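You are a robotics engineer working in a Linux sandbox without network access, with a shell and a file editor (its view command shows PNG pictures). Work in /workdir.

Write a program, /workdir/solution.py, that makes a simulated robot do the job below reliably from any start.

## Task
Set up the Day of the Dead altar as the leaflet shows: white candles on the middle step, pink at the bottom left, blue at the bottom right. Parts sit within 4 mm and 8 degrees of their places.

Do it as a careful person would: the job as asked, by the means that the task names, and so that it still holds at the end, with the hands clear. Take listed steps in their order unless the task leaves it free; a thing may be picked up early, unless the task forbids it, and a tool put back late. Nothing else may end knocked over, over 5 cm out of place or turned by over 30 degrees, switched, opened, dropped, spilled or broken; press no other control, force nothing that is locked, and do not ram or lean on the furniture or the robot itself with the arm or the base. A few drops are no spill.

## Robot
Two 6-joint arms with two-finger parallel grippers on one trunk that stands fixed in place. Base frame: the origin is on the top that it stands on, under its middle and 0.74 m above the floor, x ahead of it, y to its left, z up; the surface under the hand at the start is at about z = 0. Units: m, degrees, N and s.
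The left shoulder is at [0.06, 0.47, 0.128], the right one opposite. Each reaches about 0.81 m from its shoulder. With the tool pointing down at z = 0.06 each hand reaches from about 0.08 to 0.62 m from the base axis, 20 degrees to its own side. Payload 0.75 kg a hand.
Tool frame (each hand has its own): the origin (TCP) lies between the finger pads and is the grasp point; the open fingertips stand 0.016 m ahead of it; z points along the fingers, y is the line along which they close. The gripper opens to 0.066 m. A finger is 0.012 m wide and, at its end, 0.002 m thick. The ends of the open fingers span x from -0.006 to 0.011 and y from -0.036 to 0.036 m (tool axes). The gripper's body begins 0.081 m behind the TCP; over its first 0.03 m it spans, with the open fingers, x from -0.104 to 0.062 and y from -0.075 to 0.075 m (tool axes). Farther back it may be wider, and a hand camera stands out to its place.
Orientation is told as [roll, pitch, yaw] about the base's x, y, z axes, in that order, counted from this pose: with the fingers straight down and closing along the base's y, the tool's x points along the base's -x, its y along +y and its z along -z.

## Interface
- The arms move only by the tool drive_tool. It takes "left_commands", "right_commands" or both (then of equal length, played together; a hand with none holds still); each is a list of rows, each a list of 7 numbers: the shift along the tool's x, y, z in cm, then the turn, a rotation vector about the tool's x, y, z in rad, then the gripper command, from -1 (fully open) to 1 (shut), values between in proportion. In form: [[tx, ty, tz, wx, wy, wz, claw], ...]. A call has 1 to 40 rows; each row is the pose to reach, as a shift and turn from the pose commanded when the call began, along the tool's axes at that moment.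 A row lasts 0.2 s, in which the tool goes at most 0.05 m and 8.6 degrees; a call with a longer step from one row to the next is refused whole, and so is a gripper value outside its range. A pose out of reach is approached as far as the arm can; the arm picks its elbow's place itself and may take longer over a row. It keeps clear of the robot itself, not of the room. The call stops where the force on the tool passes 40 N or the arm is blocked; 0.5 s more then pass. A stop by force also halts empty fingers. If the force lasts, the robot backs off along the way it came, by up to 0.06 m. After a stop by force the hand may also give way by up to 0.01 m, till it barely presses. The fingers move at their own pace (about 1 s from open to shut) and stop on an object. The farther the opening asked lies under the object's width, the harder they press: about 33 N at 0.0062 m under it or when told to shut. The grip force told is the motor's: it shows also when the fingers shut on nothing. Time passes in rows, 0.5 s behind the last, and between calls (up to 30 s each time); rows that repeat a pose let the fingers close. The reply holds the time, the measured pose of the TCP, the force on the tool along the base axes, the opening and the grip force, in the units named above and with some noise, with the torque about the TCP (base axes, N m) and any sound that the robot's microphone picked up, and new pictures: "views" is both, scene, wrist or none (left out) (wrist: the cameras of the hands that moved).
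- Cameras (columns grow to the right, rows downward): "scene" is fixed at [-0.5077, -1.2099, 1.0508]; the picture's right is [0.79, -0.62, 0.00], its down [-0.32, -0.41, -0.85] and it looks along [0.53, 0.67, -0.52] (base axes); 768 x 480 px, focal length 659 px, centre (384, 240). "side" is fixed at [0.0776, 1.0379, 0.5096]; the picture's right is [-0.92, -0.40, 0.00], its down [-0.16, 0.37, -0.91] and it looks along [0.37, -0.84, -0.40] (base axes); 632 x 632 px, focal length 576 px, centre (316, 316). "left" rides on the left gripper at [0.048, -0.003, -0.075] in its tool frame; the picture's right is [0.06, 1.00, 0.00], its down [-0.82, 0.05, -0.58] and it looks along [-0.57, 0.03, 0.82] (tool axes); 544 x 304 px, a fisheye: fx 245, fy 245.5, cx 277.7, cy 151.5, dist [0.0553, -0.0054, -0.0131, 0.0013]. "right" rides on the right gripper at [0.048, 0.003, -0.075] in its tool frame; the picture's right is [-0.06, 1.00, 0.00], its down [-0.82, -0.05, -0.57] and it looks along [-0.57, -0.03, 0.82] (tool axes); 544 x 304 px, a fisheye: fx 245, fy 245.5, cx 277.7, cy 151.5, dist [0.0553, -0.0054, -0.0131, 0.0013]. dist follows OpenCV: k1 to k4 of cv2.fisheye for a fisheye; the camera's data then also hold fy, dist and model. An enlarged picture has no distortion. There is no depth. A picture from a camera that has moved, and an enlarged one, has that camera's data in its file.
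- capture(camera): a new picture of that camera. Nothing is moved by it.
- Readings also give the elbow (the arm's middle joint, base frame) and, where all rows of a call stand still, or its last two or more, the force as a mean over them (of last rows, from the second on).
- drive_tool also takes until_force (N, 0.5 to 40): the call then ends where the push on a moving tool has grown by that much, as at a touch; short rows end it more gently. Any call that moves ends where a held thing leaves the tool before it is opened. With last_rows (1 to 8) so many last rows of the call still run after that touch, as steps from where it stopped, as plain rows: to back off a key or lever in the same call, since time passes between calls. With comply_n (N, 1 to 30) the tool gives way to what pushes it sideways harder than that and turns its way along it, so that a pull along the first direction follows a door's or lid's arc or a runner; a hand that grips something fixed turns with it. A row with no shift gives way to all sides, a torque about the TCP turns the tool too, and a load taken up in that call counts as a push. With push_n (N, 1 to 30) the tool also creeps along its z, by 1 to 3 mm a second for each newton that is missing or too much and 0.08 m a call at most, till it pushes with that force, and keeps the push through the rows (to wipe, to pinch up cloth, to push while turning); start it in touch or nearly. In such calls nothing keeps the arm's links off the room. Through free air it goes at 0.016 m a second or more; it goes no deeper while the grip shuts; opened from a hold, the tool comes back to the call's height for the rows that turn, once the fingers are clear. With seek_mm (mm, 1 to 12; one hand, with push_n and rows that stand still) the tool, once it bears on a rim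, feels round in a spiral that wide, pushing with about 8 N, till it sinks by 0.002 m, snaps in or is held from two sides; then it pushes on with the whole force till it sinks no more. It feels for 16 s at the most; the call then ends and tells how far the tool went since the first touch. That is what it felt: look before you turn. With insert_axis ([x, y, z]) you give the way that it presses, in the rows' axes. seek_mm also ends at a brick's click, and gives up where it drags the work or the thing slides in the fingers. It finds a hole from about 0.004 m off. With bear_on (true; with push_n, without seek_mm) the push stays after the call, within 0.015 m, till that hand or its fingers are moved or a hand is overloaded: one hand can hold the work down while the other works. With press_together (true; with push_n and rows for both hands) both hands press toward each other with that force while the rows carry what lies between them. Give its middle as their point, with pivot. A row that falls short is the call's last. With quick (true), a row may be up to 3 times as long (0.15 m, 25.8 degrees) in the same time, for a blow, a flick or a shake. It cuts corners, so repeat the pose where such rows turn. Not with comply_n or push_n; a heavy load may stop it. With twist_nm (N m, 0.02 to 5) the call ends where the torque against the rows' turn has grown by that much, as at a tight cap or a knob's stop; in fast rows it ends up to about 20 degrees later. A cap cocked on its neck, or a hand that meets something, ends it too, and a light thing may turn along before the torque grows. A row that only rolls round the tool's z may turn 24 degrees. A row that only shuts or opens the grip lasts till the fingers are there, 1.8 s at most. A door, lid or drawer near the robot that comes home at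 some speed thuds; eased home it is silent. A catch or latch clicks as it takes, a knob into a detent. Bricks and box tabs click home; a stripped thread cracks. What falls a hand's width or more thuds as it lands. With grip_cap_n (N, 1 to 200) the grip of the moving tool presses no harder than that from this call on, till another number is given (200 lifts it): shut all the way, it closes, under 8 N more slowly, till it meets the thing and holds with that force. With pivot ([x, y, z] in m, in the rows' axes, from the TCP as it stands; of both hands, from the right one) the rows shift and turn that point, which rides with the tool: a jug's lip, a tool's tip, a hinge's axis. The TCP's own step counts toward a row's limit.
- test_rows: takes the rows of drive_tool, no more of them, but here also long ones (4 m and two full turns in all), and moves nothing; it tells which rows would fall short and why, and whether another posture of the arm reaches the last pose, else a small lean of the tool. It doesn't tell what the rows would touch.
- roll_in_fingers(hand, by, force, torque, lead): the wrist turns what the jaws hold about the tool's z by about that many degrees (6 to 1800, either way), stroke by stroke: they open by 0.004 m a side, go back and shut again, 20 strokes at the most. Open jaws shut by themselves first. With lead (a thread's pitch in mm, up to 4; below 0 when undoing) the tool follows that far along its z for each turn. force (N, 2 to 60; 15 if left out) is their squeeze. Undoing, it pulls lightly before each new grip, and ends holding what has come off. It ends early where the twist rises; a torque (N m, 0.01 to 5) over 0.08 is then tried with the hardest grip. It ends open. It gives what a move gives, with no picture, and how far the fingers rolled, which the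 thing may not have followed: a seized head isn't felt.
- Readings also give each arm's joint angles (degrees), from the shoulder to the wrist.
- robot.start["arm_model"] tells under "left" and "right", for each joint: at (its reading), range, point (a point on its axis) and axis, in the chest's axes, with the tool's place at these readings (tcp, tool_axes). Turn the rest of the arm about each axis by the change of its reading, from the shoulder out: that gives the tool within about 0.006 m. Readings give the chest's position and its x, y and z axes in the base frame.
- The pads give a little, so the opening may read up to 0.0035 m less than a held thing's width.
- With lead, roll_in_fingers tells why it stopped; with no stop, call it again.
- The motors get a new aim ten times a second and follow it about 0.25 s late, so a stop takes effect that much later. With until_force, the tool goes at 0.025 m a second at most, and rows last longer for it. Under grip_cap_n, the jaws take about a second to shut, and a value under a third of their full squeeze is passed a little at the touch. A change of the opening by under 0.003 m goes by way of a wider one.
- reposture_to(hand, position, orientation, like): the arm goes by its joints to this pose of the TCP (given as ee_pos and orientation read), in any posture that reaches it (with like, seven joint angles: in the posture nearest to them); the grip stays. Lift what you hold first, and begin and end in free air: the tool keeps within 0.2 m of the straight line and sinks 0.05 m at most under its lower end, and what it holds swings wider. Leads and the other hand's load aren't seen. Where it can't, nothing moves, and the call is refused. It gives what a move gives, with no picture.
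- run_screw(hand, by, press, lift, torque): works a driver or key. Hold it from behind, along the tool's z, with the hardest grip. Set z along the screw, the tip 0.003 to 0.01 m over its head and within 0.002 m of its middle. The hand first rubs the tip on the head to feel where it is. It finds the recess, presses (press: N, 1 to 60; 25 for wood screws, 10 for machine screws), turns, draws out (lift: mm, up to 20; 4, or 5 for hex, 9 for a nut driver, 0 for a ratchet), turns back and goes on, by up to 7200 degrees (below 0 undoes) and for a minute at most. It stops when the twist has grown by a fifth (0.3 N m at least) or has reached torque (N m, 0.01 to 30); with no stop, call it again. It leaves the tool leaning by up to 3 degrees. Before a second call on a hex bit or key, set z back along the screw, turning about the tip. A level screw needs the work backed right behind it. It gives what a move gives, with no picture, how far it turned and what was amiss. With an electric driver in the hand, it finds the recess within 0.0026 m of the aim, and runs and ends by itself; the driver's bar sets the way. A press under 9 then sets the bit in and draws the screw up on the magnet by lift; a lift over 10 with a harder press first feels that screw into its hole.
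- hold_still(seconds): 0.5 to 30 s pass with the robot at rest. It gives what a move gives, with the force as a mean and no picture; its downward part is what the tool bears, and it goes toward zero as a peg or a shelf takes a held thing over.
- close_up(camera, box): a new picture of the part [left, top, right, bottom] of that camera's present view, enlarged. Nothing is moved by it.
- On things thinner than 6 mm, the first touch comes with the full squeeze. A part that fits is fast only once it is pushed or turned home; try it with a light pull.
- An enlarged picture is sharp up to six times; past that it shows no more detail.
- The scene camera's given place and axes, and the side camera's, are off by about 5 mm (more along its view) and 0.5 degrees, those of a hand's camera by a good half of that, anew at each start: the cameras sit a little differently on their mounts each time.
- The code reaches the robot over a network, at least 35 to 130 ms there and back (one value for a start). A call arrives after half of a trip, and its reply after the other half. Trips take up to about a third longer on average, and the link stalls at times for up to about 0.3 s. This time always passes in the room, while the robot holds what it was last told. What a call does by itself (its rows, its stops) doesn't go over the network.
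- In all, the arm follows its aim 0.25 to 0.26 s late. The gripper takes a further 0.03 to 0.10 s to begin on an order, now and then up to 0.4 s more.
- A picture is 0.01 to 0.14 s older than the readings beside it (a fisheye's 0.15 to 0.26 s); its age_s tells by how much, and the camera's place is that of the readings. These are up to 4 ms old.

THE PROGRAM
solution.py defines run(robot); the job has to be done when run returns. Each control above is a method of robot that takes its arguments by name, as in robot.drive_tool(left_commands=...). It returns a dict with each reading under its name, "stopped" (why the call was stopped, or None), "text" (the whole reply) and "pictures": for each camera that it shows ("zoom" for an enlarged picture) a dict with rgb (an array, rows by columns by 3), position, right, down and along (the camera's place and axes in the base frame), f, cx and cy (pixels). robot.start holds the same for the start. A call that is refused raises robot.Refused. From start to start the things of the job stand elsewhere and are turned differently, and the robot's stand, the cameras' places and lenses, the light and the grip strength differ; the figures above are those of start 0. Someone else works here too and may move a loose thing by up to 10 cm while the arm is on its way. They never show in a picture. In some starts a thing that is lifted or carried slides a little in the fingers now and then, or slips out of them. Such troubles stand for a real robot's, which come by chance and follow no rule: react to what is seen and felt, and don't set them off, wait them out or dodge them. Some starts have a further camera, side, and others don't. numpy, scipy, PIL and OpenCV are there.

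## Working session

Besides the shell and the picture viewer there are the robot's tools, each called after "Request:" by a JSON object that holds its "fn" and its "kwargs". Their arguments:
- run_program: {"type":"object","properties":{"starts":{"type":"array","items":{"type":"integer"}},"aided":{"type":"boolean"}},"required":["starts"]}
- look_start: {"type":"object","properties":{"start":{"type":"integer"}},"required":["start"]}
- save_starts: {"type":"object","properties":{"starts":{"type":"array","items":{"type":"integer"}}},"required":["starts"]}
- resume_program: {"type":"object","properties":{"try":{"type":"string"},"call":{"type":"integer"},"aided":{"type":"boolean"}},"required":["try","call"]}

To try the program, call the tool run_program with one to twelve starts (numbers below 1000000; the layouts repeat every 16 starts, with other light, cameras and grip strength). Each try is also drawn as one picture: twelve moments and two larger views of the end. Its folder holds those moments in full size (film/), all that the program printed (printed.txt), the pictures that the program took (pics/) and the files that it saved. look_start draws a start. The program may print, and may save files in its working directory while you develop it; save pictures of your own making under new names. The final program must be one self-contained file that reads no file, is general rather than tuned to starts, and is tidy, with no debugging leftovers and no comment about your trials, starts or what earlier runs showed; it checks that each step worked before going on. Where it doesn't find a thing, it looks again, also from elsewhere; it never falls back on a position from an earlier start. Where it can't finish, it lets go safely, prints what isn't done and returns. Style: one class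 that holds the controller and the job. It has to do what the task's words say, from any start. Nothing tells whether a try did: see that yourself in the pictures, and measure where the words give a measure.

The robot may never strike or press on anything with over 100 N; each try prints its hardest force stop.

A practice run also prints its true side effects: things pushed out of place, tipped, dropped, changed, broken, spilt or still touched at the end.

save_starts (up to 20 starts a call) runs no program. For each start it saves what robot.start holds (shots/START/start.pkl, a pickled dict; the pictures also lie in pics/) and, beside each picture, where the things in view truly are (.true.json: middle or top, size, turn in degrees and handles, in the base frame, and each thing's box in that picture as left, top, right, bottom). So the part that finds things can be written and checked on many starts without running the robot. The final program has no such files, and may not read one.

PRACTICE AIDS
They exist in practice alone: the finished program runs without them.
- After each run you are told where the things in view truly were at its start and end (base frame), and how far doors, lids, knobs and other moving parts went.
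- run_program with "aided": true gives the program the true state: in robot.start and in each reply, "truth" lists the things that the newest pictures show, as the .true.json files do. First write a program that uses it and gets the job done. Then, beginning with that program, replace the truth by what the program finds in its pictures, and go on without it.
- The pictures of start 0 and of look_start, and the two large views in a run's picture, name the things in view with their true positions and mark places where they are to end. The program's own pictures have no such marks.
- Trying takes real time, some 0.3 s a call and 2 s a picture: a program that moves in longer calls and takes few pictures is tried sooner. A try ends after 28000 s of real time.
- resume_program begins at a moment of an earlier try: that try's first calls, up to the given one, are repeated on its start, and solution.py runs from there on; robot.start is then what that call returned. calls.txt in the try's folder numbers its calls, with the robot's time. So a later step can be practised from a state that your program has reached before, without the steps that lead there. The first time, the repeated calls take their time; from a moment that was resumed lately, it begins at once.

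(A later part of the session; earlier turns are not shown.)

```bash
cd /workdir/dev; cat src/p2_vision.py
```

```text
# ------------------------------------------------------------------ pictures

GAZE = 13 * DEG  # angle between the fingers and the middle of a hand camera's free view
WIDE, NEAR = (.18, 0, .84, .5), (.28, 0, .74, .5)  # parts of a hand camera's picture
TONES = np.array([[1 / 3, 1, 0], [1 / 3, -1, 1], [1 / 3, 0, -1]])  # log colour to lightness, redness and yellowness
PALETTE = (  # colour, its mean tones beside the altar's white, and their spreads
    (TABLE, -.68, -.41, -.02, .14, .06, .04), (TABLE, -1.15, -.36, 0, .35, .07, .05),
    (WHITE, -.03, 0, 0, .15, .04, .04), (WAX, -.45, .03, .06, .25, .04, .05), (BEIGE, -.25, .03, .12, .15, .04, .03),
    (HOLE, -1.6, -.14, 0, .25, .1, .05), (HOLE, -1.5, 0, 0, .45, .07, .05), (BLACK, -.6, -.03, -.12, .3, .05, .06),
    (WOOD, -.45, .12, .22, .15, .04, .04), (WOOD, -.76, .12, .25, .27, .04, .04),
    (STRAW, -.55, .11, .4, .25, .06, .06), (STRAW, -.98, .2, .46, .3, .06, .08), (CLAY, -1.05, .53, .29, .3, .08, .09),
    (ORANGE, -.76, .34, 1.05, .3, .12, .2), (ORANGE, -1.4, .54, .83, .35, .1, .17),
    (GREEN, -1.1, -.56, .42, .25, .11, .08), (OLIVE, -.98, -.11, .36, .3, .07, .09),
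    (PINK, -.7, .74, -.36, .22, .12, .08), (BLUE, -.83, -.45, -.42, .22, .12, .08), (PURPLE, -.82, .31, -.66, .3, .1, .12))
LEVELS = np.arange(-3.2, .4, .045)


def colour_table():
    """For every quantised log colour, the chance that it shows each colour of the palette."""
    tones = (box(LEVELS, LEVELS, LEVELS) @ TONES).astype("f4")
    table = np.zeros((HOLE + 1, len(tones)), "f4")
    for colour, *numbers in PALETTE:
        error = (tones - np.float32(numbers[:3])) / np.float32(numbers[3:])
        table[colour] += (1 + dot(error, error) / 8) ** -5.5 / np.prod(numbers[3:])
    table /= table.sum(0) + 1
    white, grey = table[WHITE].copy(), table[WAX] + table[BLACK]  # shaded white, wax and a shine on black all look grey
    table[WHITE], table[WAX], table[BLACK] = white + grey, grey + white / 2, table[HOLE] + .6 * grey
    return table


SHARES = colour_table()


def thing(kind, pose, form=None):
    return Record(kind=kind, pose=pose, shape=form or SHAPES[kind])


def middle(item):
    return apply(item.pose, item.shape.centre)


def project(view, points):
    """Pixel places and depths of points."""
    local = apply(inv(view.pose), points)
    return local[..., :2] / np.maximum(local[..., 2:], 1) * view.focal + view.centre, local[..., 2]


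def rays(view, pixels):
    return unit(np.c_[(pixels - view.centre) / view.focal, np.ones(len(pixels))]) @ view.pose[:3, :3].T


def floor_spots(view, directions):
    """Where a view's rays meet the plane of the table top."""
    return view.pose[:3, 3] + directions * view.pose[2, 3] / np.maximum(-directions[:, 2:], .01)


def framed(view, pixels, border=0):
    return ((pixels >= border) & (pixels <= np.subtract(view.rgb.shape[1::-1], border + 1))).all(-1)


def sample(image, pixels):
    return cv2.remap(image, np.clip(pixels, -9, 9999).astype("f4"), None, cv2.INTER_LINEAR,
                     borderMode=cv2.BORDER_REPLICATE)


def lattice(view, step):
    height, width = view.rgb.shape[:2]
    return np.stack(np.meshgrid(np.arange(0, width, step), np.arange(0, height, step)), -1) + (step - 1) / 2


def log_colour(rgb):
    return np.log(rgb + np.float32(10))


def share(view, rgb, colour):
    """The chance that pixel values of a view show a colour."""
    level = np.clip((log_colour(rgb) - view.white - LEVELS[0]) / (LEVELS[1] - LEVELS[0]) + .5, 0, len(LEVELS) - 1)
    return SHARES[colour, level.astype(int) @ len(LEVELS) ** np.array([2, 1, 0])]


def cast(things, eye, directions):
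    """Distance along each ray to the first thing that it meets, and that thing's colour."""
    depth, colour = np.full(len(directions), np.inf), np.full(len(directions), TABLE)
    for item in things:
        origin, local = apply(inv(item.pose), eye), directions @ item.pose[:3, :3]
        offsets = item.shape.centres - origin
        close = dot(offsets, offsets) - np.maximum(local @ offsets.T, 0) ** 2 < item.shape.radii ** 2
        for index in np.flatnonzero(close.any(0)):
            piece, rows = item.shape.pieces[index], np.flatnonzero(close[:, index])
            rate = local[rows] @ piece.planes[:, :3].T + 1e-12
            reach = -(piece.planes[:, :3] @ origin + piece.planes[:, 3]) / rate
            enter = np.where(rate < 0, reach, -np.inf).max(1)
            hit = (enter > 0) & (enter < np.minimum(np.where(rate > 0, reach, np.inf).min(1), depth[rows]))
            depth[rows[hit]], colour[rows[hit]] = enter[hit], piece.colour
    return depth, colour


def ground(things, places):
    """The height of the highest of things over places on the table."""
    eye = UP * 1e6
    directions = unit(np.insert(places.reshape(-1, 2), 2, 0, 1) - eye)
    return np.maximum(eye[2] + cast(things, eye, directions)[0] * directions[:, 2], 0).reshape(places.shape[:-1])


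def depth_map(view, things):
    """A coarse map of the distances to things, with zeros where the robot shows."""
    pixels = lattice(view, 8)
    directions, maps = rays(view, pixels.reshape(-1, 2)), []
    for key, group in [("robot", view.robot)] + [(item.pose.tobytes(), [item]) for item in things]:
        if key not in view.depths:
            depth = np.minimum(cast(group, view.pose[:3, 3], directions)[0], 9999).reshape(pixels.shape[:2]).astype("f4")
            view.depths[key] = cv2.erode(depth * (depth > 9000), None) if key == "robot" else depth
        maps.append(view.depths[key])
    return np.min(maps, 0)


def contour(view, item, others, limit):
    """A thing's contour where others neither hide it nor match its colour: points, directions along and out, colours."""
    eye, edges = apply(inv(item.pose), view.pose[:3, 3]), item.shape.edges
    sight = eye - edges[:, 0]
    chosen = np.flatnonzero(dot(edges[:, 2], sight) * dot(edges[:, 3], sight) < 0)
    chosen = chosen[::len(chosen) // limit + 1]
    edges, colours, sight = edges[chosen], item.shape.colours[chosen], sight[chosen]
    outward, distance = unit(np.cross(edges[:, 1], sight)), norm(sight, axis=1)
    gap = np.maximum(2.5 * distance / view.focal, 1)
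    outward *= (np.sign(dot(outward, edges[:, 2] + edges[:, 3])) * gap)[:, None]
    inner, outer = [unit(side * outward - sight) @ item.pose[:3, :3].T for side in (-1, 1)]
    depth, beside = cast([item, *others, *view.robot], view.pose[:3, 3], outer)
    free = (beside != colours) & (depth > distance - 3 * gap)
    free[free] = cast([*others, *view.robot], view.pose[:3, 3], inner[free])[0] > distance[free] - .5
    return edges[free, 0], unit(edges[free, 1]), unit(outward[free]), colours[free]


def outline(view, item, others):
    """The part of a thing's contour that a view shows: its own points, pixels, outward normals and colours."""
    points, along, outward, colours = contour(view, item, others, 700)
    pixels, depth = project(view, apply(item.pose, np.stack([points, points + along / 9, points + outward])))
    normals = unit((pixels[1] - pixels[0])[:, ::-1] * (1, -1))
    normals *= np.sign(dot(normals, pixels[2] - pixels[0]))[:, None]
    shown = framed(view, pixels[0], 4) & (depth[0] > 15)
    return points[shown], pixels[0, shown], normals[shown], colours[shown]


def search(views, item, poses, blur, others=()):
    """The one of many poses near a thing's own at which its contour best follows the views' blurred colours."""
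    scores = np.zeros(len(poses))
    for view in views:
        points, _, outward, colours = contour(view, item, others, 160)
        width = blur * view.focal / norm(middle(item) - view.pose[:3, 3])
        for colour in set(colours):
            image = cv2.GaussianBlur(share(view, view.rgb, colour), (0, 0), width * .7)
            inner, outer = [project(view, apply(poses, (points + side * blur * unit(outward))[colours == colour]))[0]
                            for side in (-1, 1)]
            scores += ((sample(image, inner) - sample(image, outer)) * framed(view, outer)).sum(1)
    return poses[scores.argmax()]


def scatter(item, reach, step, yaws):
    """Poses of a thing shifted over the table and turned about its middle."""
    x, y, yaw = combos(*[np.arange(-reach, reach + 1, step)] * 2, np.array(yaws) * DEG)
    pivot = shift(*middle(item))
    return shift(x, y) @ pivot @ turn("z", yaw) @ inv(pivot) @ item.pose


def jiggle(item, spread, pivot):
    """Random poses of a thing, by about spread (shifts and degrees in pivot's frame) from its own."""
    steps = np.random.default_rng(0).normal(size=(1500, 6)) * spread * np.repeat([1, DEG], 3)
    return pivot @ twist(steps * np.linspace(0, 1.3, len(steps))[:, None]) @ inv(pivot) @ item.pose


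def match(view, item, others, reach):
    """Seeks the picture's edges within reach of a thing's outline. Each one found is a plane through the camera."""
    points, pixels, normals, colours = outline(view, item, others)
    if len(points) < 8:
        return None
    grain = np.median(project(view, apply(item.pose, points))[1]) / view.focal
    stride = max(.5, reach / grain / 40)
    steps = np.arange(-8 - int(max(reach / grain, 2) / stride), 1) * stride
    steps = np.r_[steps, -steps[-2::-1]]
    spots, aside = pixels[:, None] + normals[:, None] * steps[:, None], normals[:, None, ::-1] * (1, -1)
    rgb = np.mean([sample(view.rgb, spots + aside * side) for side in (-1, 0, 1)], 0)
    own = share(view, rgb, colours[:, None])
    own = (own[:, :-3] + own[:, 3:]) / 2
    slope = norm(rgb[:, 8:-4] + rgb[:, 7:-5] - rgb[:, 5:-7] - rgb[:, 4:-8], axis=2)
    before, peak, after = slope[:, :-2], slope[:, 1:-1], slope[:, 2:]
    score = ((peak >= before) & (peak > after)) * peak / (peak + 25) * (own[:, :-11] - .8 * own[:, 11:])
    rows, best = np.arange(len(points)), (score * np.exp(-(steps[7:-7] / steps[-1]) ** 2)).argmax(1)
    before, peak, after = before[rows, best], peak[rows, best], after[rows, best]
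    offset = steps[7:-7][best] + stride / 2 * (before - after) / np.minimum(before - 2 * peak + after, -1e-6)
    found = score[rows, best] > .1
    edge, aside = (pixels + normals * offset[:, None])[found], aside[found, 0]
    planes = unit(np.cross(rays(view, edge + aside), rays(view, edge)))
    return Record(points=points[found], planes=planes, levels=planes @ view.pose[:3, 3], sought=len(points),
                  noise=np.hypot(.4 * grain, np.where(np.isin(colours[found], (ORANGE, PURPLE)), 1.1, item.shape.rough)),
                  weight=np.full(found.sum(), 1 / (3 + len(points) / 60)))


def fit(views, item, others, spread, reaches=(6, 3, 1.5), pivot=None):
    """Moves a thing onto its outline in the views, by about spread (shifts and degrees in pivot's frame) at the most.

    Returns the share of the outline that the pictures bear out, and the covariance of the move.
    """
    stiffness = np.diag((np.multiply(spread, (1, 1, 1, DEG, DEG, DEG))) ** -2)
    pivot = shift(*item.pose[:3, 3]) if pivot is None else pivot
    start, step = inv(pivot) @ item.pose, np.zeros(6)
    for reach in reaches:
        matches = [found for found in (match(view, item, others, reach) for view in views) if found]
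        if sum(found.sought for found in matches) < 20:
            return np.nan, inv(stiffness)
        points, planes, levels, noise, weight = [np.concatenate([getattr(found, name) for found in matches])
                                                 for name in ("points", "planes", "levels", "noise", "weight")]
        planes, levels = planes @ pivot[:3, :3], levels - planes @ pivot[:3, 3]
        for scale in np.linspace(reach / 2, reach / 5, 5):
            placed = apply(twist(step) @ start, points)
            error = dot(placed, planes) - levels
            rates = np.c_[planes, np.cross(placed - step[:3], planes)]
            weighted = rates.T * weight / noise ** 2 / (1 + error ** 2 / (scale ** 2 + noise ** 2)) ** 2
            information = weighted @ rates + stiffness * (1 + scale ** 2)
            step -= np.linalg.solve(information, weighted @ error + stiffness @ step * (1 + scale ** 2))
        item.pose = pivot @ twist(step) @ start
    return (np.abs(error) < .5 + 2 * noise).sum() / sum(found.sought for found in matches), inv(information)


def locate(views, item, others, spread, pivot):
    """Fits a thing where it is supposed to be, and in doubt also from farther off. Returns how well it fits."""
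    start, tried = item.pose, []
    for stretch in (1, 2.5, 4, 8):
        item.pose = start
        for size in (stretch, stretch / 3) if stretch > 3 else ():
            item.pose = search(views, item, jiggle(item, np.multiply(spread, size), pivot), 1 + size / 3, others)
        quality = fit(views, item, others, np.multiply(spread, min(stretch, 2.5)), (8, 3, 1.5, 1)[stretch != 2.5:], pivot)[0]
        tried.append((np.nan_to_num(quality) - .04 * np.log2(stretch), quality, item.pose))
        if not tried[-1][0] < .8 or np.isnan(tried[0][1]):
            break
    _, quality, item.pose = max(tried, key=lambda entry: entry[0])
    item.info = np.array([entry[1] for entry in tried])  #D
    return quality


def presence(view, item, others):
    """How much of a thing's colour a view shows where the thing should be; not a number if it is out of sight."""
    _, pixels, normals, colours = outline(view, item, others)
    return share(view, sample(view.rgb, (pixels - 5 * normals)[None])[0], colours).mean() if len(pixels) > 20 else np.nan


def votes(views, things, points, colour):
    """How much the views that can see a grid of points show a colour there."""
    tally, total = np.zeros(points.shape[:2], "f4"), .1
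    for view in views:
        pixels, ahead = project(view, points)
        offsets = points - view.pose[:3, 3]
        distance = np.sqrt(dot(offsets, offsets))
        nearest = cv2.remap(depth_map(view, things), np.float32((pixels - 3.5) / 8), None, cv2.INTER_NEAREST)
        seen = (ahead > 15) & (nearest > distance - 3)
        weight = seen * np.minimum(view.focal / distance, 1)
        tally[seen] += weight[seen] * share(view, sample(view.rgb, pixels)[seen], colour)
        total += weight
    return np.float32(tally / total)


def sweep(views, form, rest, things, places, heights, yaws):
    """How well a shape that rests on a grid of places explains the views' colours, and at which yaw."""
    step = places[0, 1, 0] - places[0, 0, 0]
    corners = apply(rest, form.corners)
    half = int((norm(corners[:, :2], axis=1).max() + 15) / step)
    cells = np.stack(np.meshgrid(*[np.arange(-half, half + 1) * step] * 2), -1)
    cuts = {}
    for level in corners[:, 2].max() * np.array([.1, .8] if rest[2, 2] > .99 else [.3, .6]):
        local = apply(inv(rest), np.dstack([cells, np.full(cells.shape[:2], level)]))
        for piece in form.pieces:
            inside = (local @ piece.planes[:, :3].T + piece.planes[:, 3]).max(2) < step / 2 - 1.5
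            if inside.any():
                cuts[level, piece.colour] = cuts.get((level, piece.colour), False) | inside
    away = cv2.distanceTransform(np.uint8(~np.any(list(cuts.values()), 0)), cv2.DIST_L2, 3) * step
    band = (away > 4) & (away < 10 + step)
    scores, total = np.zeros((len(yaws),) + heights.shape, "f4"), 0
    for (level, colour), inside in cuts.items():
        tally, weight = votes(views, things, np.dstack([places, heights + level]), colour), np.sqrt(inside.sum())
        kernel, total = weight * (inside / inside.sum() - band / band.sum()), total + weight
        for score, yaw in zip(scores, yaws):
            turned = cv2.warpAffine(kernel, cv2.getRotationMatrix2D((half, half), -yaw / DEG, 1), kernel.shape)
            score += cv2.filter2D(tally, -1, turned, borderType=cv2.BORDER_REPLICATE)
    return scores.max(0) / total, yaws[scores.argmax(0)]


def area(low, high, step):
    """A grid of places on the table."""
    return np.stack(np.meshgrid(np.arange(low[0], high[0], step), np.arange(low[1], high[1], step)), -1).astype(float)
```

```bash
cd /workdir/dev; cat src/p3_motion.py
```

```text
# ------------------------------------------------------------------ the job

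SAFE = 25  # clearance kept on the way from one place to another
ROOMY = 16  # clearance that is ample while taking hold or letting go
BACK = 45  # how far the hand backs off along its fingers
RISE = 50  # how far a part is lifted straight up
HOVER = 15  # how far over the rim of its seat a part is brought in
POOR = -60  # the worth of a way to take or leave a part that is just good enough
DETOUR = {"cross": -15, "candle": -25, "arch": -40}  # the worth of passing a part to the other hand
HOME = np.array([0, -45, 90, 0, 100, 0]) * DEG
TRAVEL = np.array([450, 450, 350, 130, 180, 90])  # roughly how far the hand goes for a radian of each joint
MIDDLE = np.array([330, 40])  # the middle of the working area
ARM_DOUBT = np.r_[np.array([4, 1.5, 1.5, 3.5, 2, 2]) * DEG,  # how far joint readings, base and camera mount may be off
                  25, 25, 2, np.array([.4, .4, .1]) * DEG, 3, 3, 3, np.full(3, .35 * DEG)]
ARM_SCATTER = np.r_[.35, .35, .3, np.full(3, .06 * DEG)]


def effort(change):
    """The size of a change of joint angles."""
    return norm(change * TRAVEL, axis=-1)


class AltarSetter:
    """Finds the parts, plans the arms' moves and sets the altar up in the leaflet's order."""

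    def __init__(self, robot):
        self.robot = robot
        self.random = np.random.default_rng(0)
        self.cameras = {name: Record(lens=picture, pose=self.camera_pose(picture), white=np.full(3, 5.3))
                        for name, picture in robot.start["pictures"].items()}
        self.arms = [Record(name=name, side=side, shoulder=shift(60, 470 * side, 128), base=shift(60, 470 * side, 128),
                            offsets=np.zeros(6), opening=OPEN, play=16, held=None, sightings=[], errors=np.zeros(18))
                     for name, side in (("left", 1), ("right", -1))]
        self.read(robot.start)
        for arm in self.arms:
            arm.mount = arm.given_mount = inv(self.tool(arm)) @ self.cameras[arm.name].pose
        self.table = Record(pose=shift(*MIDDLE), half=np.array([380, 580]))
        self.altar = None
        self.things = []
        self.views = []
        self.floor = 230
        self.whim = 0
        self.tasks = []

    def log(self, *a): getattr(self.robot, "note", lambda *a: None)(self, *a)  #D
    # -------------------------------------------------------------- the robot's state

    @staticmethod
    def camera_pose(picture):
        axes = np.stack([picture["right"], picture["down"], picture["along"]], 1)
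        return twist(np.r_[np.multiply(picture["position"], 1000), Rotation.from_matrix(axes).as_rotvec()])

    def read(self, reply):
        for arm in self.arms:
            rotation = Rotation.from_euler("xyz", reply[arm.name + "_orientation"], degrees=True)
            pose = twist(np.r_[np.multiply(reply[arm.name + "_ee_pos"], 1000), rotation.as_rotvec()]) @ DOWN
            arm.reading = inverse(inv(arm.shoulder) @ pose)
            arm.width = reply[arm.name + "_width"] * 1000
            if arm.held:
                arm.held.pose = self.tool(arm) @ arm.grip

    def other(self, arm):
        return self.arms[arm is self.arms[0]]

    @staticmethod
    def joints(arm):
        return arm.reading + arm.offsets

    def tool(self, arm):
        return arm.base @ forward(self.joints(arm))

    @staticmethod
    def reach(arm, tools):
        """Joint angles for tool poses, and whether the arm can take them."""
        joints = inverse(inv(arm.base) @ tools)
        return joints, ((joints > JOINT_LOW) & (joints < JOINT_HIGH)).all(-1)

    @staticmethod
    def links(arm, joints, width):
        poses = [arm.base @ pose for pose in frames(joints)]
        return ([thing("link", pose, form) for pose, form in zip(poses, LINKS)]
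                + [thing("finger", poses[2] @ shift(y=side * width / 2), form) for side, form in FINGERS.items()])

    def stand(self):
        return [thing("mast", np.eye(4), MAST)] + [thing("pedestal", arm.base, PEDESTAL) for arm in self.arms]

    # -------------------------------------------------------------- moving

    def obstacles(self, arm=None, ignored=(), ghosts=()):
        """The skins of the things, and for an arm also of the other arm, ready for distance queries."""
        body = self.stand() + list(ghosts)
        if arm:
            other, ignored = self.other(arm), (arm.held, *ignored)
            body += self.links(other, self.joints(other), other.width)
        skins = [apply(item.pose, item.shape.skin) for item in self.others(*ignored)]
        return cKDTree(np.vstack(skins + [apply(item.pose, item.shape.skin[::4]) for item in body]), balanced_tree=False)

    def clearance(self, arm, joints, obstacles, hand, limit=SAFE + 5, close=False):
        """The least distance from the arm, with the spheres of its hand, to anything else, up to a limit.

        In close work, gaps at the fingertips count threefold. Otherwise the height over the table
        counts a third, since loose things may have been moved there.
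        """
        groups = [np.vstack(rows) for rows in LINK_BEADS[:2]] + [hand]
        upper, fore, tool = [apply(arm.base @ pose, group[:, :3]) for pose, group in zip(frames(joints), groups)]
        centres, radii = np.concatenate([upper, fore, tool], 1), np.vstack(groups)[:, 3]
        gaps = (centres[..., 2] - radii - self.floor + 1) / (1 if close else 3)
        gaps[:, :len(groups[0])] = limit
        for chosen in (radii < 5, (radii >= 5) & (radii < 20), radii >= 20):
            nearest = obstacles.query(centres[:, chosen], distance_upper_bound=radii[chosen].max() + limit)[0]
            gaps[:, chosen] = np.minimum(gaps[:, chosen], nearest - radii[chosen])
        gaps[:, radii < 5] *= 3 if close else 1
        own = norm(tool[:, ::2, None] - upper[:, None], axis=-1).min(2) - hand[::2, 3] - radii[0]
        return np.minimum(gaps.min(1), np.minimum(own.min(1), limit))

    @staticmethod
    def load(part, grip):
        """A few well spread points of a part, as small spheres in the tool's frame."""
        points = np.vstack([part.shape.corners, part.shape.skin[::5]])
        chosen, gaps = [], np.full(len(points), np.inf)
        for _ in range(50):
            chosen.append(points[gaps.argmax()])
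            gaps = np.minimum(gaps, norm(points - chosen[-1], axis=1))
        return np.insert(apply(grip, np.array(chosen)), 3, 1, 1)

    def hand(self, arm):
        """Spheres that fill a hand and what it holds."""
        if arm.held:
            return np.vstack([hand_beads(arm.width), self.load(arm.held, arm.grip)])
        return hand_beads(arm.opening)

    def route(self, arm, goal, room):
        """Joint angles by way of which the arm gets to the goal, found by growing a tree of ways from either end."""
        ends = np.array([arm.aim + arm.offsets, goal])
        margins, trees = self.clearance(arm, ends, *room), [[[end]] for end in ends]

        def line(start, end, step):
            return np.linspace(start, end, int(effort(end - start) / step) + 2)

        def stride(start, end):
            path = line(start, end, 12)
            wanted = np.minimum((margins - 2 + effort(path[:, None] - ends) * safe / 200).min(1), safe)
            for first in range(1, len(path), 15):
                free = self.clearance(arm, path[first:first + 15], *room) > wanted[first:first + 15]
                if not free.all():
                    return path[(first + free.argmin() - 1) * 4 // 5]
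            return end

        def grow(tree, target):
            way = tree[effort(np.array([way[-1] for way in tree]) - target).argmin()]
            tree.append(way + [stride(way[-1], target)])
            return tree[-1]

        for count in range(800):
            safe, side = SAFE / (1 + count / 250), count % 2
            step = self.random.normal(size=6) * np.repeat([3, .5 * DEG], 3) * (count % 25)
            near = arm.base @ forward(trees[side][self.random.integers(len(trees[side]))][-1] if count > 20 else ends[side])
            target = self.reach(arm, shift(z=14 * (count % 11)) @ near @ twist(step))[0]
            if count % 7 == 6:
                target = self.random.normal((ends[side] + HOME) / 2, 35 * DEG)
            way = grow(trees[side], np.clip(target, JOINT_LOW, JOINT_HIGH))
            back = grow(trees[1 - side], way[-1])
            if back[-1] is way[-1]:
                way = (way + back[::-1])[::1 - 2 * side]
                rest, stops = [node for pair in zip(way, way[1:]) for node in line(*pair, 70)[1:]], [ends[0]]
                while rest:
                    last = next((index for index in range(len(rest))[::-1] if stride(stops[-1], rest[index]) is rest[index]), 0)
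                    stops, rest = stops + [rest[last]], rest[last + 1:]
                if count > 30: self.log("   route", arm.name, count, len(stops), margins)  #D
                return stops
        raise LookupError("no free way for the %s arm" % arm.name)

    def anchor(self, arm):
        """Commands the pose that the hand has, so that the commanded pose is known again."""
        arm.aim, arm.lead = arm.reading, np.zeros(6)
        arm.command = arm.reading - sag(arm.reading)
        pose = arm.shoulder @ forward(arm.command) @ DOWN
        angles = Rotation.from_matrix(pose[:3, :3]).as_euler("xyz", degrees=True)
        self.read(self.robot.reposture_to(hand=arm.name, position=(pose[:3, 3] / 1000).tolist(),
                                          orientation=angles.tolist()))

    def drive(self, arm, commands, **options):
        """Sends joint commands as rows, and makes sure that the arm followed and still has its load."""
        for first in range(0, len(commands), 40):
            chunk = np.array(commands[first:first + 40])
            steps = untwist(inv(forward(arm.command)) @ forward(chunk))
            rows = np.c_[steps[:, :3] / 10, steps[:, 3:], np.full(len(steps), 1 - 2 * arm.opening / OPEN)]
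            reply = self.robot.drive_tool(**{arm.name + "_commands": rows.tolist()}, **options)
            arm.command = chunk[-1]
            self.read(reply)
            trouble = reply["stopped"]
            if arm.held and arm.width < max(arm.held_width - 9, .5):
                trouble = "the %s slipped out" % arm.held.kind
                self.things, arm.held = self.others(arm.held), None
            if not trouble and np.abs(arm.reading - arm.command).max() > 5 * DEG:
                trouble = "it did not follow"
            if trouble:
                self.anchor(arm)
                self.spot = self.tool(arm)[:3, 3]
                raise RuntimeError("the %s arm stopped: %s" % (arm.name, trouble))

    def follow(self, arm, path, rest=2):
        """Takes the arm through joint angles, commanding ahead of them by its sag and friction."""
        commands = []
        for aim in path - arm.offsets:
            arm.lead = np.clip(arm.lead + 8 * (aim - arm.aim), -FRICTION, FRICTION)
            arm.aim = aim
            commands.append(aim - sag(aim) + arm.lead)
        self.drive(arm, commands + commands[-1:] * rest)

    def travel(self, arm, goal):
        """Goes to joint angles by a free way, slowing down at each bend and where it is narrow."""
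        room = self.obstacles(arm), self.hand(arm)
        path, stops = [], self.route(arm, goal, room)
        for start, end in zip(stops, stops[1:]):
            line = np.linspace(start, end, 31)
            steps = untwist(inv(forward(line[:-1])) @ forward(line[1:]))
            angles = np.maximum(norm(steps[:, 3:], axis=1), np.abs(line[1] - start).max())
            rows = np.maximum(norm(steps[:, :3], axis=1) / 40, angles / (6.8 * DEG)) + 1e-3
            times = np.r_[0, np.cumsum(rows / np.clip(self.clearance(arm, line[1:], *room) / (SAFE + 5), .25, 1))]
            shares = np.interp(eased(int(times[-1]) + 4), times / times[-1], np.linspace(0, 1, len(line)))
            path.append(start + np.outer(shares, end - start))
        self.follow(arm, np.vstack(path))

    def glide(self, arm, *goals, pace=10):
        """Takes the tool straight from pose to pose, by about pace millimetres a row."""
        poses = [arm.base @ forward(arm.aim + arm.offsets)]
        for goal in goals:
            step = untwist(inv(poses[-1]) @ goal)
            rows = int(max(norm(step[:3]) / pace, norm(step[3:]) / (3 * DEG))) + 3
            poses += list(poses[-1] @ twist(np.outer(eased(rows), step)))
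        self.follow(arm, np.clip(self.reach(arm, np.array(poses[1:]))[0], JOINT_LOW, JOINT_HIGH))

    def nudge(self, arm, steps):
        """Adds steps to the joint commands, and takes the pose that comes of it as the aim."""
        self.drive(arm, arm.command + steps)
        arm.aim = arm.reading
        arm.lead = np.clip(arm.command - arm.reading + sag(arm.reading), -FRICTION, FRICTION)

    def land(self, arm, points, places, tolerance):
        """Brings points of the tool, which hover over their places, down through them.

        The other joints are nudged till the shoulder alone can do it; their friction then keeps the tool on its line.
        """
        for left in range(8, -1, -1):
            spots = apply(arm.base @ forward(self.joints(arm) + np.vstack([np.diag(FRICTION), np.zeros(6)])), points)
            swing, offsets = spots[1] - spots[-1], places - spots
            misses = offsets - swing * offsets[..., 2:] / swing[:, 2:]
            worst = norm(misses[-1], axis=1).max()
            self.log("   land", misses[-1][:, :2].ravel(), offsets[-1][:, 2])  #D
            if worst < tolerance or not left:
                break
            rates = (misses[-1] - misses[:-1]).reshape(6, -1).T
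            step = FRICTION * np.linalg.lstsq(rates, misses[-1].ravel(), rcond=.03)[0] * min(.7, 1 / worst)
            self.nudge(arm, [step, step])
        angle = FRICTION[1] * (offsets[-1, :, 2].mean() - 7) / swing[:, 2].mean()
        slack = FRICTION - (arm.command - arm.reading + sag(arm.reading))
        self.nudge(arm, np.outer(slack[1] + angle * np.r_[eased(5), 1, 1], np.eye(6)[1]))

    def set_jaws(self, arm, opening, **options):
        """Opens or shuts the fingers while the arm stays where it is, without pushing."""
        arm.opening, arm.aim, arm.lead = opening, arm.reading, np.zeros(6)
        self.drive(arm, [arm.aim - sag(arm.aim)] * 7, **options)
```

```bash
cd /workdir/dev; cat src/p4_seeing.py src/p5_planning.py
```

```text
    # -------------------------------------------------------------- seeing

    def aim_view(self, view):
        """Sets a view's camera pose, and the robot that it may show, by what is known of the arms."""
        view.pose, view.robot, view.depths = self.cameras[view.camera].pose, self.stand(), {}
        for arm, (reading, width) in zip(self.arms, view.readings):
            links = self.links(arm, reading + arm.offsets, width)
            if arm.name == view.camera:
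                view.pose = links.pop(2).pose @ arm.mount
            view.robot += links

    def picture(self, camera, window):
        """An enlarged view of a part of a camera's picture, given in shares of its size."""
        size = self.cameras[camera].lens["rgb"].shape[1::-1]
        shot = self.robot.close_up(camera=camera, box=np.multiply(window, size * 2).round().astype(int).tolist())
        return self.make_view(camera, shot["pictures"]["zoom"])

    def make_view(self, camera, shot):
        view = Record(camera=camera, rgb=cv2.GaussianBlur(np.asarray(shot["rgb"], "u1"), (0, 0), .6), focal=shot["f"],
                      centre=np.array([shot["cx"], shot["cy"]]) - .5,
                      readings=[(arm.reading, arm.width) for arm in self.arms])
        view.n = getattr(self.robot, "n", 0)  #D
        self.aim_view(view)
        self.balance(view)
        return view

    def balance(self, view):
        """Finds what white looks like in a view, from the altar and the table top."""
        pixels = lattice(view, 14)
        logs, directions = log_colour(sample(view.rgb, pixels)).reshape(-1, 3), rays(view, pixels.reshape(-1, 2))
        eye, camera = view.pose[:3, 3], self.cameras[view.camera]
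        depth = cast(self.things + view.robot, eye, directions)[0]
        spots = floor_spots(view, directions)
        if self.altar is None:
            logs = logs[np.isinf(depth) & (np.abs(spots[:, :2] - MIDDLE) < 260).all(1)]
            logs = logs[logs.sum(1).argsort()]
            camera.white = np.median(logs[-len(logs) // 6:], 0)
        else:
            table = np.isinf(depth) & self.on_table(spots, 20)
            treads = np.isfinite(depth) & (cast([self.altar], eye, directions)[0] == depth)
            treads[treads] = np.isin((eye[2] + directions[treads, 2] * depth[treads]).round(1), np.array(STEPS)[:, 2])
            whites = np.vstack([logs[table] - PALETTE[0][1:4] @ inv(TONES), logs[treads]])
            if len(whites) > 40:
                camera.white = np.median(whites @ TONES, 0) @ inv(TONES)
        view.white = camera.white.astype("f4")

    def register(self, view, rough=False):
        """Corrects a view's pose by the altar in it, and learns from that where its camera and arm truly are."""
        altar, others = thing("altar", self.altar.pose), self.others(self.altar)
        if len(outline(view, altar, others)[0]) < 40:
            return False
        if rough:
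            altar.pose = search([view], altar, scatter(altar, 96, 8, range(-12, 13, 3)), 7)
            fit([view], altar, others, (30, 30, 30, 8, 8, 8), (14, 9, 6))
        if self.floor:
            quality, covariance = fit([view], altar, others, (12, 12, 12, 2, 2, 2), (4, 2, 1), view.pose)
        else:
            quality, covariance = fit([view], altar, others, (1.5, 1.5, 1.5, .3, .3, .3), (2.5, 1), view.pose)
        self.log("   register", view.camera, quality, untwist(inv(view.pose) @ self.altar.pose @ inv(altar.pose) @ view.pose) / [1, 1, 1, DEG, DEG, DEG])  #D
        if not quality > .55:
            return False
        seen = inv(view.pose) @ altar.pose
        for arm, (reading, _) in zip(self.arms, view.readings):
            if arm.name == view.camera:
                arm.sightings.append((reading, seen, np.linalg.cholesky(inv(covariance + np.diag(ARM_SCATTER ** 2))).T))
                self.calibrate(arm)
                self.aim_view(view)
        self.cameras[view.camera].pose = view.pose = self.altar.pose @ inv(seen)
        return True

    def calibrate(self, arm):
        """Fits an arm's joint offsets, its base and its camera's mount to all its sightings of the altar."""
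        readings, seen, weights = map(np.array, zip(*arm.sightings))

        def misfit(scaled):
            errors = scaled * ARM_DOUBT
            arm.offsets, arm.base = errors[:6], arm.shoulder @ twist(errors[6:12])
            arm.mount = arm.given_mount @ twist(errors[12:])
            misses = untwist(seen @ inv(self.altar.pose) @ arm.base @ forward(readings + arm.offsets) @ arm.mount)
            return np.r_[dot(weights, misses[:, None]).ravel(), scaled]

        arm.errors = least_squares(misfit, arm.errors, loss="soft_l1", f_scale=2, max_nfev=30).x
        misfit(arm.errors)

    def recentre(self):
        """Moves the altar so that the calibrated shoulders lie where they belong."""
        left, right = (arm.base[:2, 3] for arm in self.arms)
        drift = shift(*(left + right) / 2) @ turn("z", np.arctan2(*(left - right) * (-1, 1))) @ shift(-60)
        self.altar.pose = inv(drift) @ self.altar.pose
        for arm in self.arms:
            self.calibrate(arm)

    def others(self, *items):
        return [other for other in self.things if not any(other is item for item in items)]

    def find_table(self):
        """Finds the table top's outline from the views taken so far."""
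        places = area((-400, -1000), (1100, 1000), 8)
        top = votes(self.views, self.things, np.dstack([places, np.zeros(places.shape[:2])]), TABLE) > .5
        top = cv2.morphologyEx(np.uint8(top), cv2.MORPH_OPEN, np.ones((5, 5))) > 0
        centre, size, angle = cv2.minAreaRect(places[top].astype("f4"))
        self.table = Record(pose=shift(*centre) @ turn("z", angle * DEG), half=np.divide(size, 2))

    def on_table(self, points, margin):
        return (np.abs(apply(inv(self.table.pose), points)[..., :2]) < self.table.half - margin).all(-1)

    def find_leaflet(self):
        """Finds the leaflet's stand by its outline against the table."""
        views = []
        for view in self.views:
            directions = rays(view, lattice(view, 8).reshape(-1, 2))
            depth = depth_map(view, self.things)
            bare = self.on_table(floor_spots(view, directions), 20).reshape(depth.shape) & (depth > 9000)
            bare = cv2.resize(cv2.erode(np.uint8(bare), None), view.rgb.shape[1::-1])
            views.append(Record(**{**vars(view), "rgb": view.rgb * bare[..., None]}))
        poses = []
        for y in (-420, 0, 420):
            item = thing("leaflet", shift(560, y))
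            for reach, step, yaws in ((240, 15, range(-16, 17, 4)), (16, 4, range(-3, 4))):
                item.pose = search(self.best_views(views, item, 7), item, scatter(item, reach, step, yaws), step)
            poses.append(item.pose)
        return self.confirm("leaflet", 1, self.views, poses)

    def supports(self):
        return [item for item in self.things if item.kind in ("altar", "block", "rack")]

    @staticmethod
    def leeway(item, reach):
        """By how much a resting thing may differ from its supposed pose."""
        return (reach, reach, 1.5, .5, .5, 10) if item.pose[2, 2] > .99 else (reach, reach, 10, 12, 12, 12)

    def guesses(self, kind, count, views, low, high, ways):
        """Poses in a part of the table at which the views' colours suggest a thing of a kind."""
        form = SHAPES[kind]
        step = np.clip(form.radius / 25, 3.5, 8)
        places = area(low, high, step)
        heights = ground(self.supports(), places)
        alike = [item for item in self.things if item.shape.pieces[-1].colour == form.pieces[-1].colour]
        taken = ground(alike + self.named("leaflet") + self.stand()[1:], places) > heights
        poses = []
        for rest in ways:
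            standing = abs(rest[2, 2]) > .99
            turns = 1 if standing and kind in ROUND else int(np.pi * form.radius / step)
            scores, yaws = sweep(views, form, rest, self.things, places, heights, around(turns))
            scores[taken | ~self.on_table(np.dstack([places, heights]), 0)] = 0
            if standing:
                scores[cv2.morphologyEx(heights, cv2.MORPH_GRADIENT, np.ones((5, 5))) > 5] = 0
            for _ in range(count):
                best = np.unravel_index(scores.argmax(), scores.shape)
                if scores[best] > .13:
                    poses.append(shift(*places[best], heights[best]) @ turn("z", yaws[best]) @ rest)
                scores[norm(places - places[best], axis=2) < max(30, form.radius * .7)] = 0
        return poses

    def confirm(self, kind, count, views, poses):
        """Fits a kind of thing from each of the poses, and adds those that the views bear out best, count at most."""
        tried, found = [], []
        for pose in poses:
            item = thing(kind, pose)
            chosen = self.best_views(views, item)
            if abs(pose[2, 2]) < .99:
                for size in (1, .5):
                    item.pose = search(chosen, item, jiggle(item, np.multiply((7, 7, 10, 15, 15, 15), size), shift(*middle(item))), 5 * size)
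            elif kind in ("block", "rack"):
                item.pose = search(chosen, item, scatter(item, 36, 4, range(-12, 13, 3)), 4)
            item.quality = fit(chosen, item, self.things, self.leeway(item, 10), (10, 6, 3, 1.5))[0]
            tried.append(item)
        self.info = sorted([np.nan_to_num(item.quality) for item in tried])[::-1]  #D
        self.log("  seek", kind, count, np.array(self.info)[:8])  #D
        for item in sorted((item for item in tried if item.quality > .35), key=lambda item: -item.quality):
            if len(found) < count and all(norm(middle(item) - middle(other)) > 25 for other in found + self.named(kind)):
                found.append(item)
        self.things += found
        return found

    def named(self, kind):
        return [item for item in self.things if item.kind == kind]

    def seek(self, kind, count, views, low=(-130, -700), high=(800, 780), anyhow=False):
        """Looks for things of a kind in a part of the table: as they are laid out, or in any way they may have come to lie."""
        holder, holes = HOLES.get(family(kind), (None, ()))
        poses = [item.pose @ turn("z", yaw) @ shift(*hole, 6) for item in self.named(holder) for hole in holes
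                 for yaw in (0, np.pi)]
        poses += [task.goal for task in self.tasks if anyhow and task.kind == kind]
        ways = rests(kind) if anyhow and family(kind) in GRASPS else rests(kind)[:holder is None]
        return self.confirm(kind, count, views, poses + self.guesses(kind, 2 * count + 3, views, low, high, ways))

    def best_views(self, views, item, count=5):
        """The views that show most of a thing."""
        points, worth = apply(item.pose, item.shape.skin[::len(item.shape.skin) // 40]), []
        for view in views:
            pixels, ahead = project(view, points)
            distance = norm(points - view.pose[:3, 3], axis=1)
            nearest = sample(depth_map(view, self.others(item)), (pixels[None] - 3.5) / 8)[0]
            worth.append(((framed(view, pixels) & (ahead > 15) & (nearest > distance - 5)) / distance).sum())
        return [views[index] for index in np.argsort(worth)[-count:] if worth[index]]


    def vantage(self, arm, points, distances, slope, eyes=(), ghosts=(), subject=None):
        """Joint angles from which a hand's camera has a free view of points, near a slope and across earlier eyes' views."""
        centre = points.mean(0)
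        azimuth, slant, distance, roll = combos(around(16), np.arange(0, 73, 12) * DEG, distances, around(8))
        sights = shift(*centre) @ turn("z", azimuth) @ turn("y", slant) @ turn("z", roll) @ DOWN @ shift(z=-distance)
        joints, able = self.reach(arm, sights @ turn("y", GAZE) @ shift(*-arm.mount[:3, 3]))
        cost = (700 * abs(slant - slope * DEG) + distance + .3 * effort(joints - self.joints(arm))
                + 60 * abs(joints[:, 3]) + self.random.normal(0, 50 * self.whim, len(able)))[able]
        joints, sights, other = joints[able], sights[able], self.other(arm)
        screens = self.others(subject) + self.stand() + list(ghosts[-5:] or self.links(other, self.joints(other), other.width))
        for point in points:
            offsets = sights[:, :3, 3] - point
            cost += 1500 / len(points) * (cast(screens, point, unit(offsets))[0] < norm(offsets, axis=1))
        if len(eyes):
            cost += 500 * np.max((sights[:, :3, 2] @ unit(centre - eyes).T) ** 2, 1)
        room = self.obstacles(arm, ghosts=ghosts), hand_beads(OPEN)
        for batch in np.array_split(joints[cost.argsort()], len(cost) // 100 + 1):
            free = batch[self.clearance(arm, batch, *room, limit=2 * SAFE) > (SAFE if self.floor else 1.7 * SAFE)]
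            if len(free):
                return free[0]
        raise LookupError("no view for the %s arm" % arm.name)

    def look(self, arm, window=WIDE, rough=False):
        view = self.picture(arm.name, window)
        self.register(view, rough)
        return view

    def look_from(self, arm, joints, window=WIDE, rough=False):
        arm.opening = OPEN
        self.travel(arm, joints)
        return self.look(arm, window, rough)

    # -------------------------------------------------------------- planning

    @staticmethod
    @cache
    def grasps(kind, play):
        """The ways in which a hand can hold a part, in groups of one width: tool poses in the part's frame."""
        groups, skin = [], cKDTree(SHAPES[kind].skin)
        for point, yaw, slants, width, bite, handicap in GRASPS[family(kind)]:
            slant, tilt, flip = combos(slants, range(-170, 181, 10), (0, 180) if point[1] else [0])
            tools = (shift(*point) @ turn("z", yaw * DEG) @ turn("x", slant * DEG) @ turn("y", tilt * DEG)
                     @ turn("z", flip * DEG) @ DOWN @ shift(-PADS[0], 0, bite - 16))
            opening = min(width + play, OPEN)
            hand = hand_beads(opening)
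            tools = tools[(skin.query(apply(tools, hand[:, :3]))[0] - hand[:, 3]).min(1) > 1]
            groups.append(Record(tools=symmetries(kind)[:, None] @ tools, cost=handicap + (16 - play) / 2, width=width,
                                 opening=opening))
        return groups

    @staticmethod
    def stages(tools, rise):
        """Tool poses, three on the way of an empty hand away from them, and three on that of a hand with a part."""
        back, raised = tools @ shift(z=-BACK), shift(z=rise) @ tools
        return np.stack([tools, tools @ shift(z=-BACK / 2), back, shift(z=35) @ back,
                         shift(z=rise / 2) @ tools, raised, raised @ shift(z=-20)])

    def ease(self, arm, tools, obstacles, opening, rise):
        """How well an arm can take hold or let go at tool poses, and come and go; -inf where it cannot."""
        joints = self.reach(arm, self.stages(tools, rise))[0].reshape(7, -1, 6)
        spare = np.minimum(joints - JOINT_LOW, JOINT_HIGH - joints).min((0, 2)) / DEG
        room = np.where((spare > 2) & (np.ptp(joints, axis=0).max(1) < 1), ROOMY, 0.)
        for stage in joints:
            room[room > 2] = np.minimum(room[room > 2], self.clearance(
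                arm, stage[room > 2], obstacles, hand_beads(opening), ROOMY, close=True))
        tilt = np.arccos(-tools[..., 2, 2].clip(-1, 1)).ravel()
        cost = 80 / np.maximum(room, 1) + 40 / np.clip(spare, 1, 30) + joints[0, :, 3] ** 2 + joints[0, :, 5] ** 2 / 4 + 2 * tilt ** 2
        return np.where(room > 2, -cost, -np.inf).reshape(tools.shape[:-2])

    def settings(self, arm, part, task, tools, opening):
        """For grasps of a part: the tool poses at which it is let go at its goal, and how well the arm manages them."""
        drop = np.maximum(task.depth + 14 - apply(tools, PADS)[..., 2], 0) * (task.depth > 40)
        poses = shift(z=drop) @ task.goal @ tools
        return poses, self.ease(arm, poses, self.obstacles(ignored=[part]), opening, task.depth - drop + HOVER)

    def transfer(self, part, task, detour=-np.inf):
        """The best arm, grasp and tool pose for taking a part to a goal. A change of grip on the way is worth detour."""
        obstacles, best = self.obstacles(ignored=[part]), Record(score=-np.inf, direct=False)
        for group in self.grasps(part.kind, 16) + self.grasps(part.kind, 8):
            for arm in self.arms if best.score < -20 - group.cost else ():
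                take = self.ease(arm, part.pose @ group.tools, obstacles, group.opening, RISE)
                usable = np.isfinite(take.max(0))
                if usable.any():
                    take, tools = take[:, usable], group.tools[:, usable]
                    places, leave = self.settings(arm, part, task, tools, group.opening)
                    scores = (take.max(0) + np.maximum(leave.max(0), detour) - group.cost
                              + self.random.normal(0, self.whim, usable.sum()))
                    if scores.max() > best.score:
                        index = scores.argmax()
                        best = Record(score=scores.max(), part=part, arm=arm, group=group,
                                      grip=inv(tools[take[:, index].argmax(), index]),
                                      place=places[leave[:, index].argmax(), index], direct=leave[:, index].max() > detour)
        return best

    def meeting(self, giver, task):
        """Where a hand offers what it holds to the other one, and how that one takes it."""
        part, taker, options = giver.held, self.other(giver), []
        own = hand_beads(giver.width + 14)
        holder = apply(inv(giver.grip) @ shift(z=[0, -BACK]), own[:, :3]).reshape(-1, 3)
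        for group in self.grasps(part.kind, 16):
            worth = np.maximum(self.settings(taker, part, task, group.tools, group.opening)[1].max(0), POOR) - group.cost
            hand = hand_beads(group.opening)
            for tool, value in zip(group.tools.reshape(-1, 4, 4), np.tile(worth, len(group.tools))):
                gap = (cdist(apply(tool, hand[:, :3]), holder) - hand[:, 3:] - np.tile(own[:, 3], 2)).min()
                if gap > 2.5:
                    options.append((value - 40 / min(gap, 12), tool, group))
        obstacles = self.obstacles(ignored=[part])
        spots = self.random.uniform((120, -160, 180), (330, 160, 380), (3000, 3))
        poses = twist(np.c_[spots, Rotation.random(len(spots), self.random).as_rotvec()]) @ shift(*-part.shape.centre)
        poses = poses[obstacles.query(spots)[0] > part.shape.radius + SAFE]
        for _, tool, group in sorted(options, key=lambda option: -option[0])[:30]:
            scores = (self.ease(giver, poses @ inv(giver.grip), obstacles, OPEN, 0) - poses[:, 2, 3] / 100
                      + self.ease(taker, poses @ tool, obstacles, OPEN, 0))
            for pose in poses[np.argsort(-scores)[:min(5, np.isfinite(scores).sum())]]:
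                offer = self.reach(giver, pose @ inv(giver.grip))[0]
                ahead = self.obstacles(ignored=self.things, ghosts=self.links(giver, offer, 0)[:3])
                if self.clearance(taker, self.reach(taker, self.stages(pose @ tool, 0))[0], ahead, hand_beads(0)).min() > 12:
                    return offer, Record(part=part, arm=taker, group=group, grip=inv(tool))
        raise RuntimeError("no way to pass the %s to the other hand" % part.kind)
```

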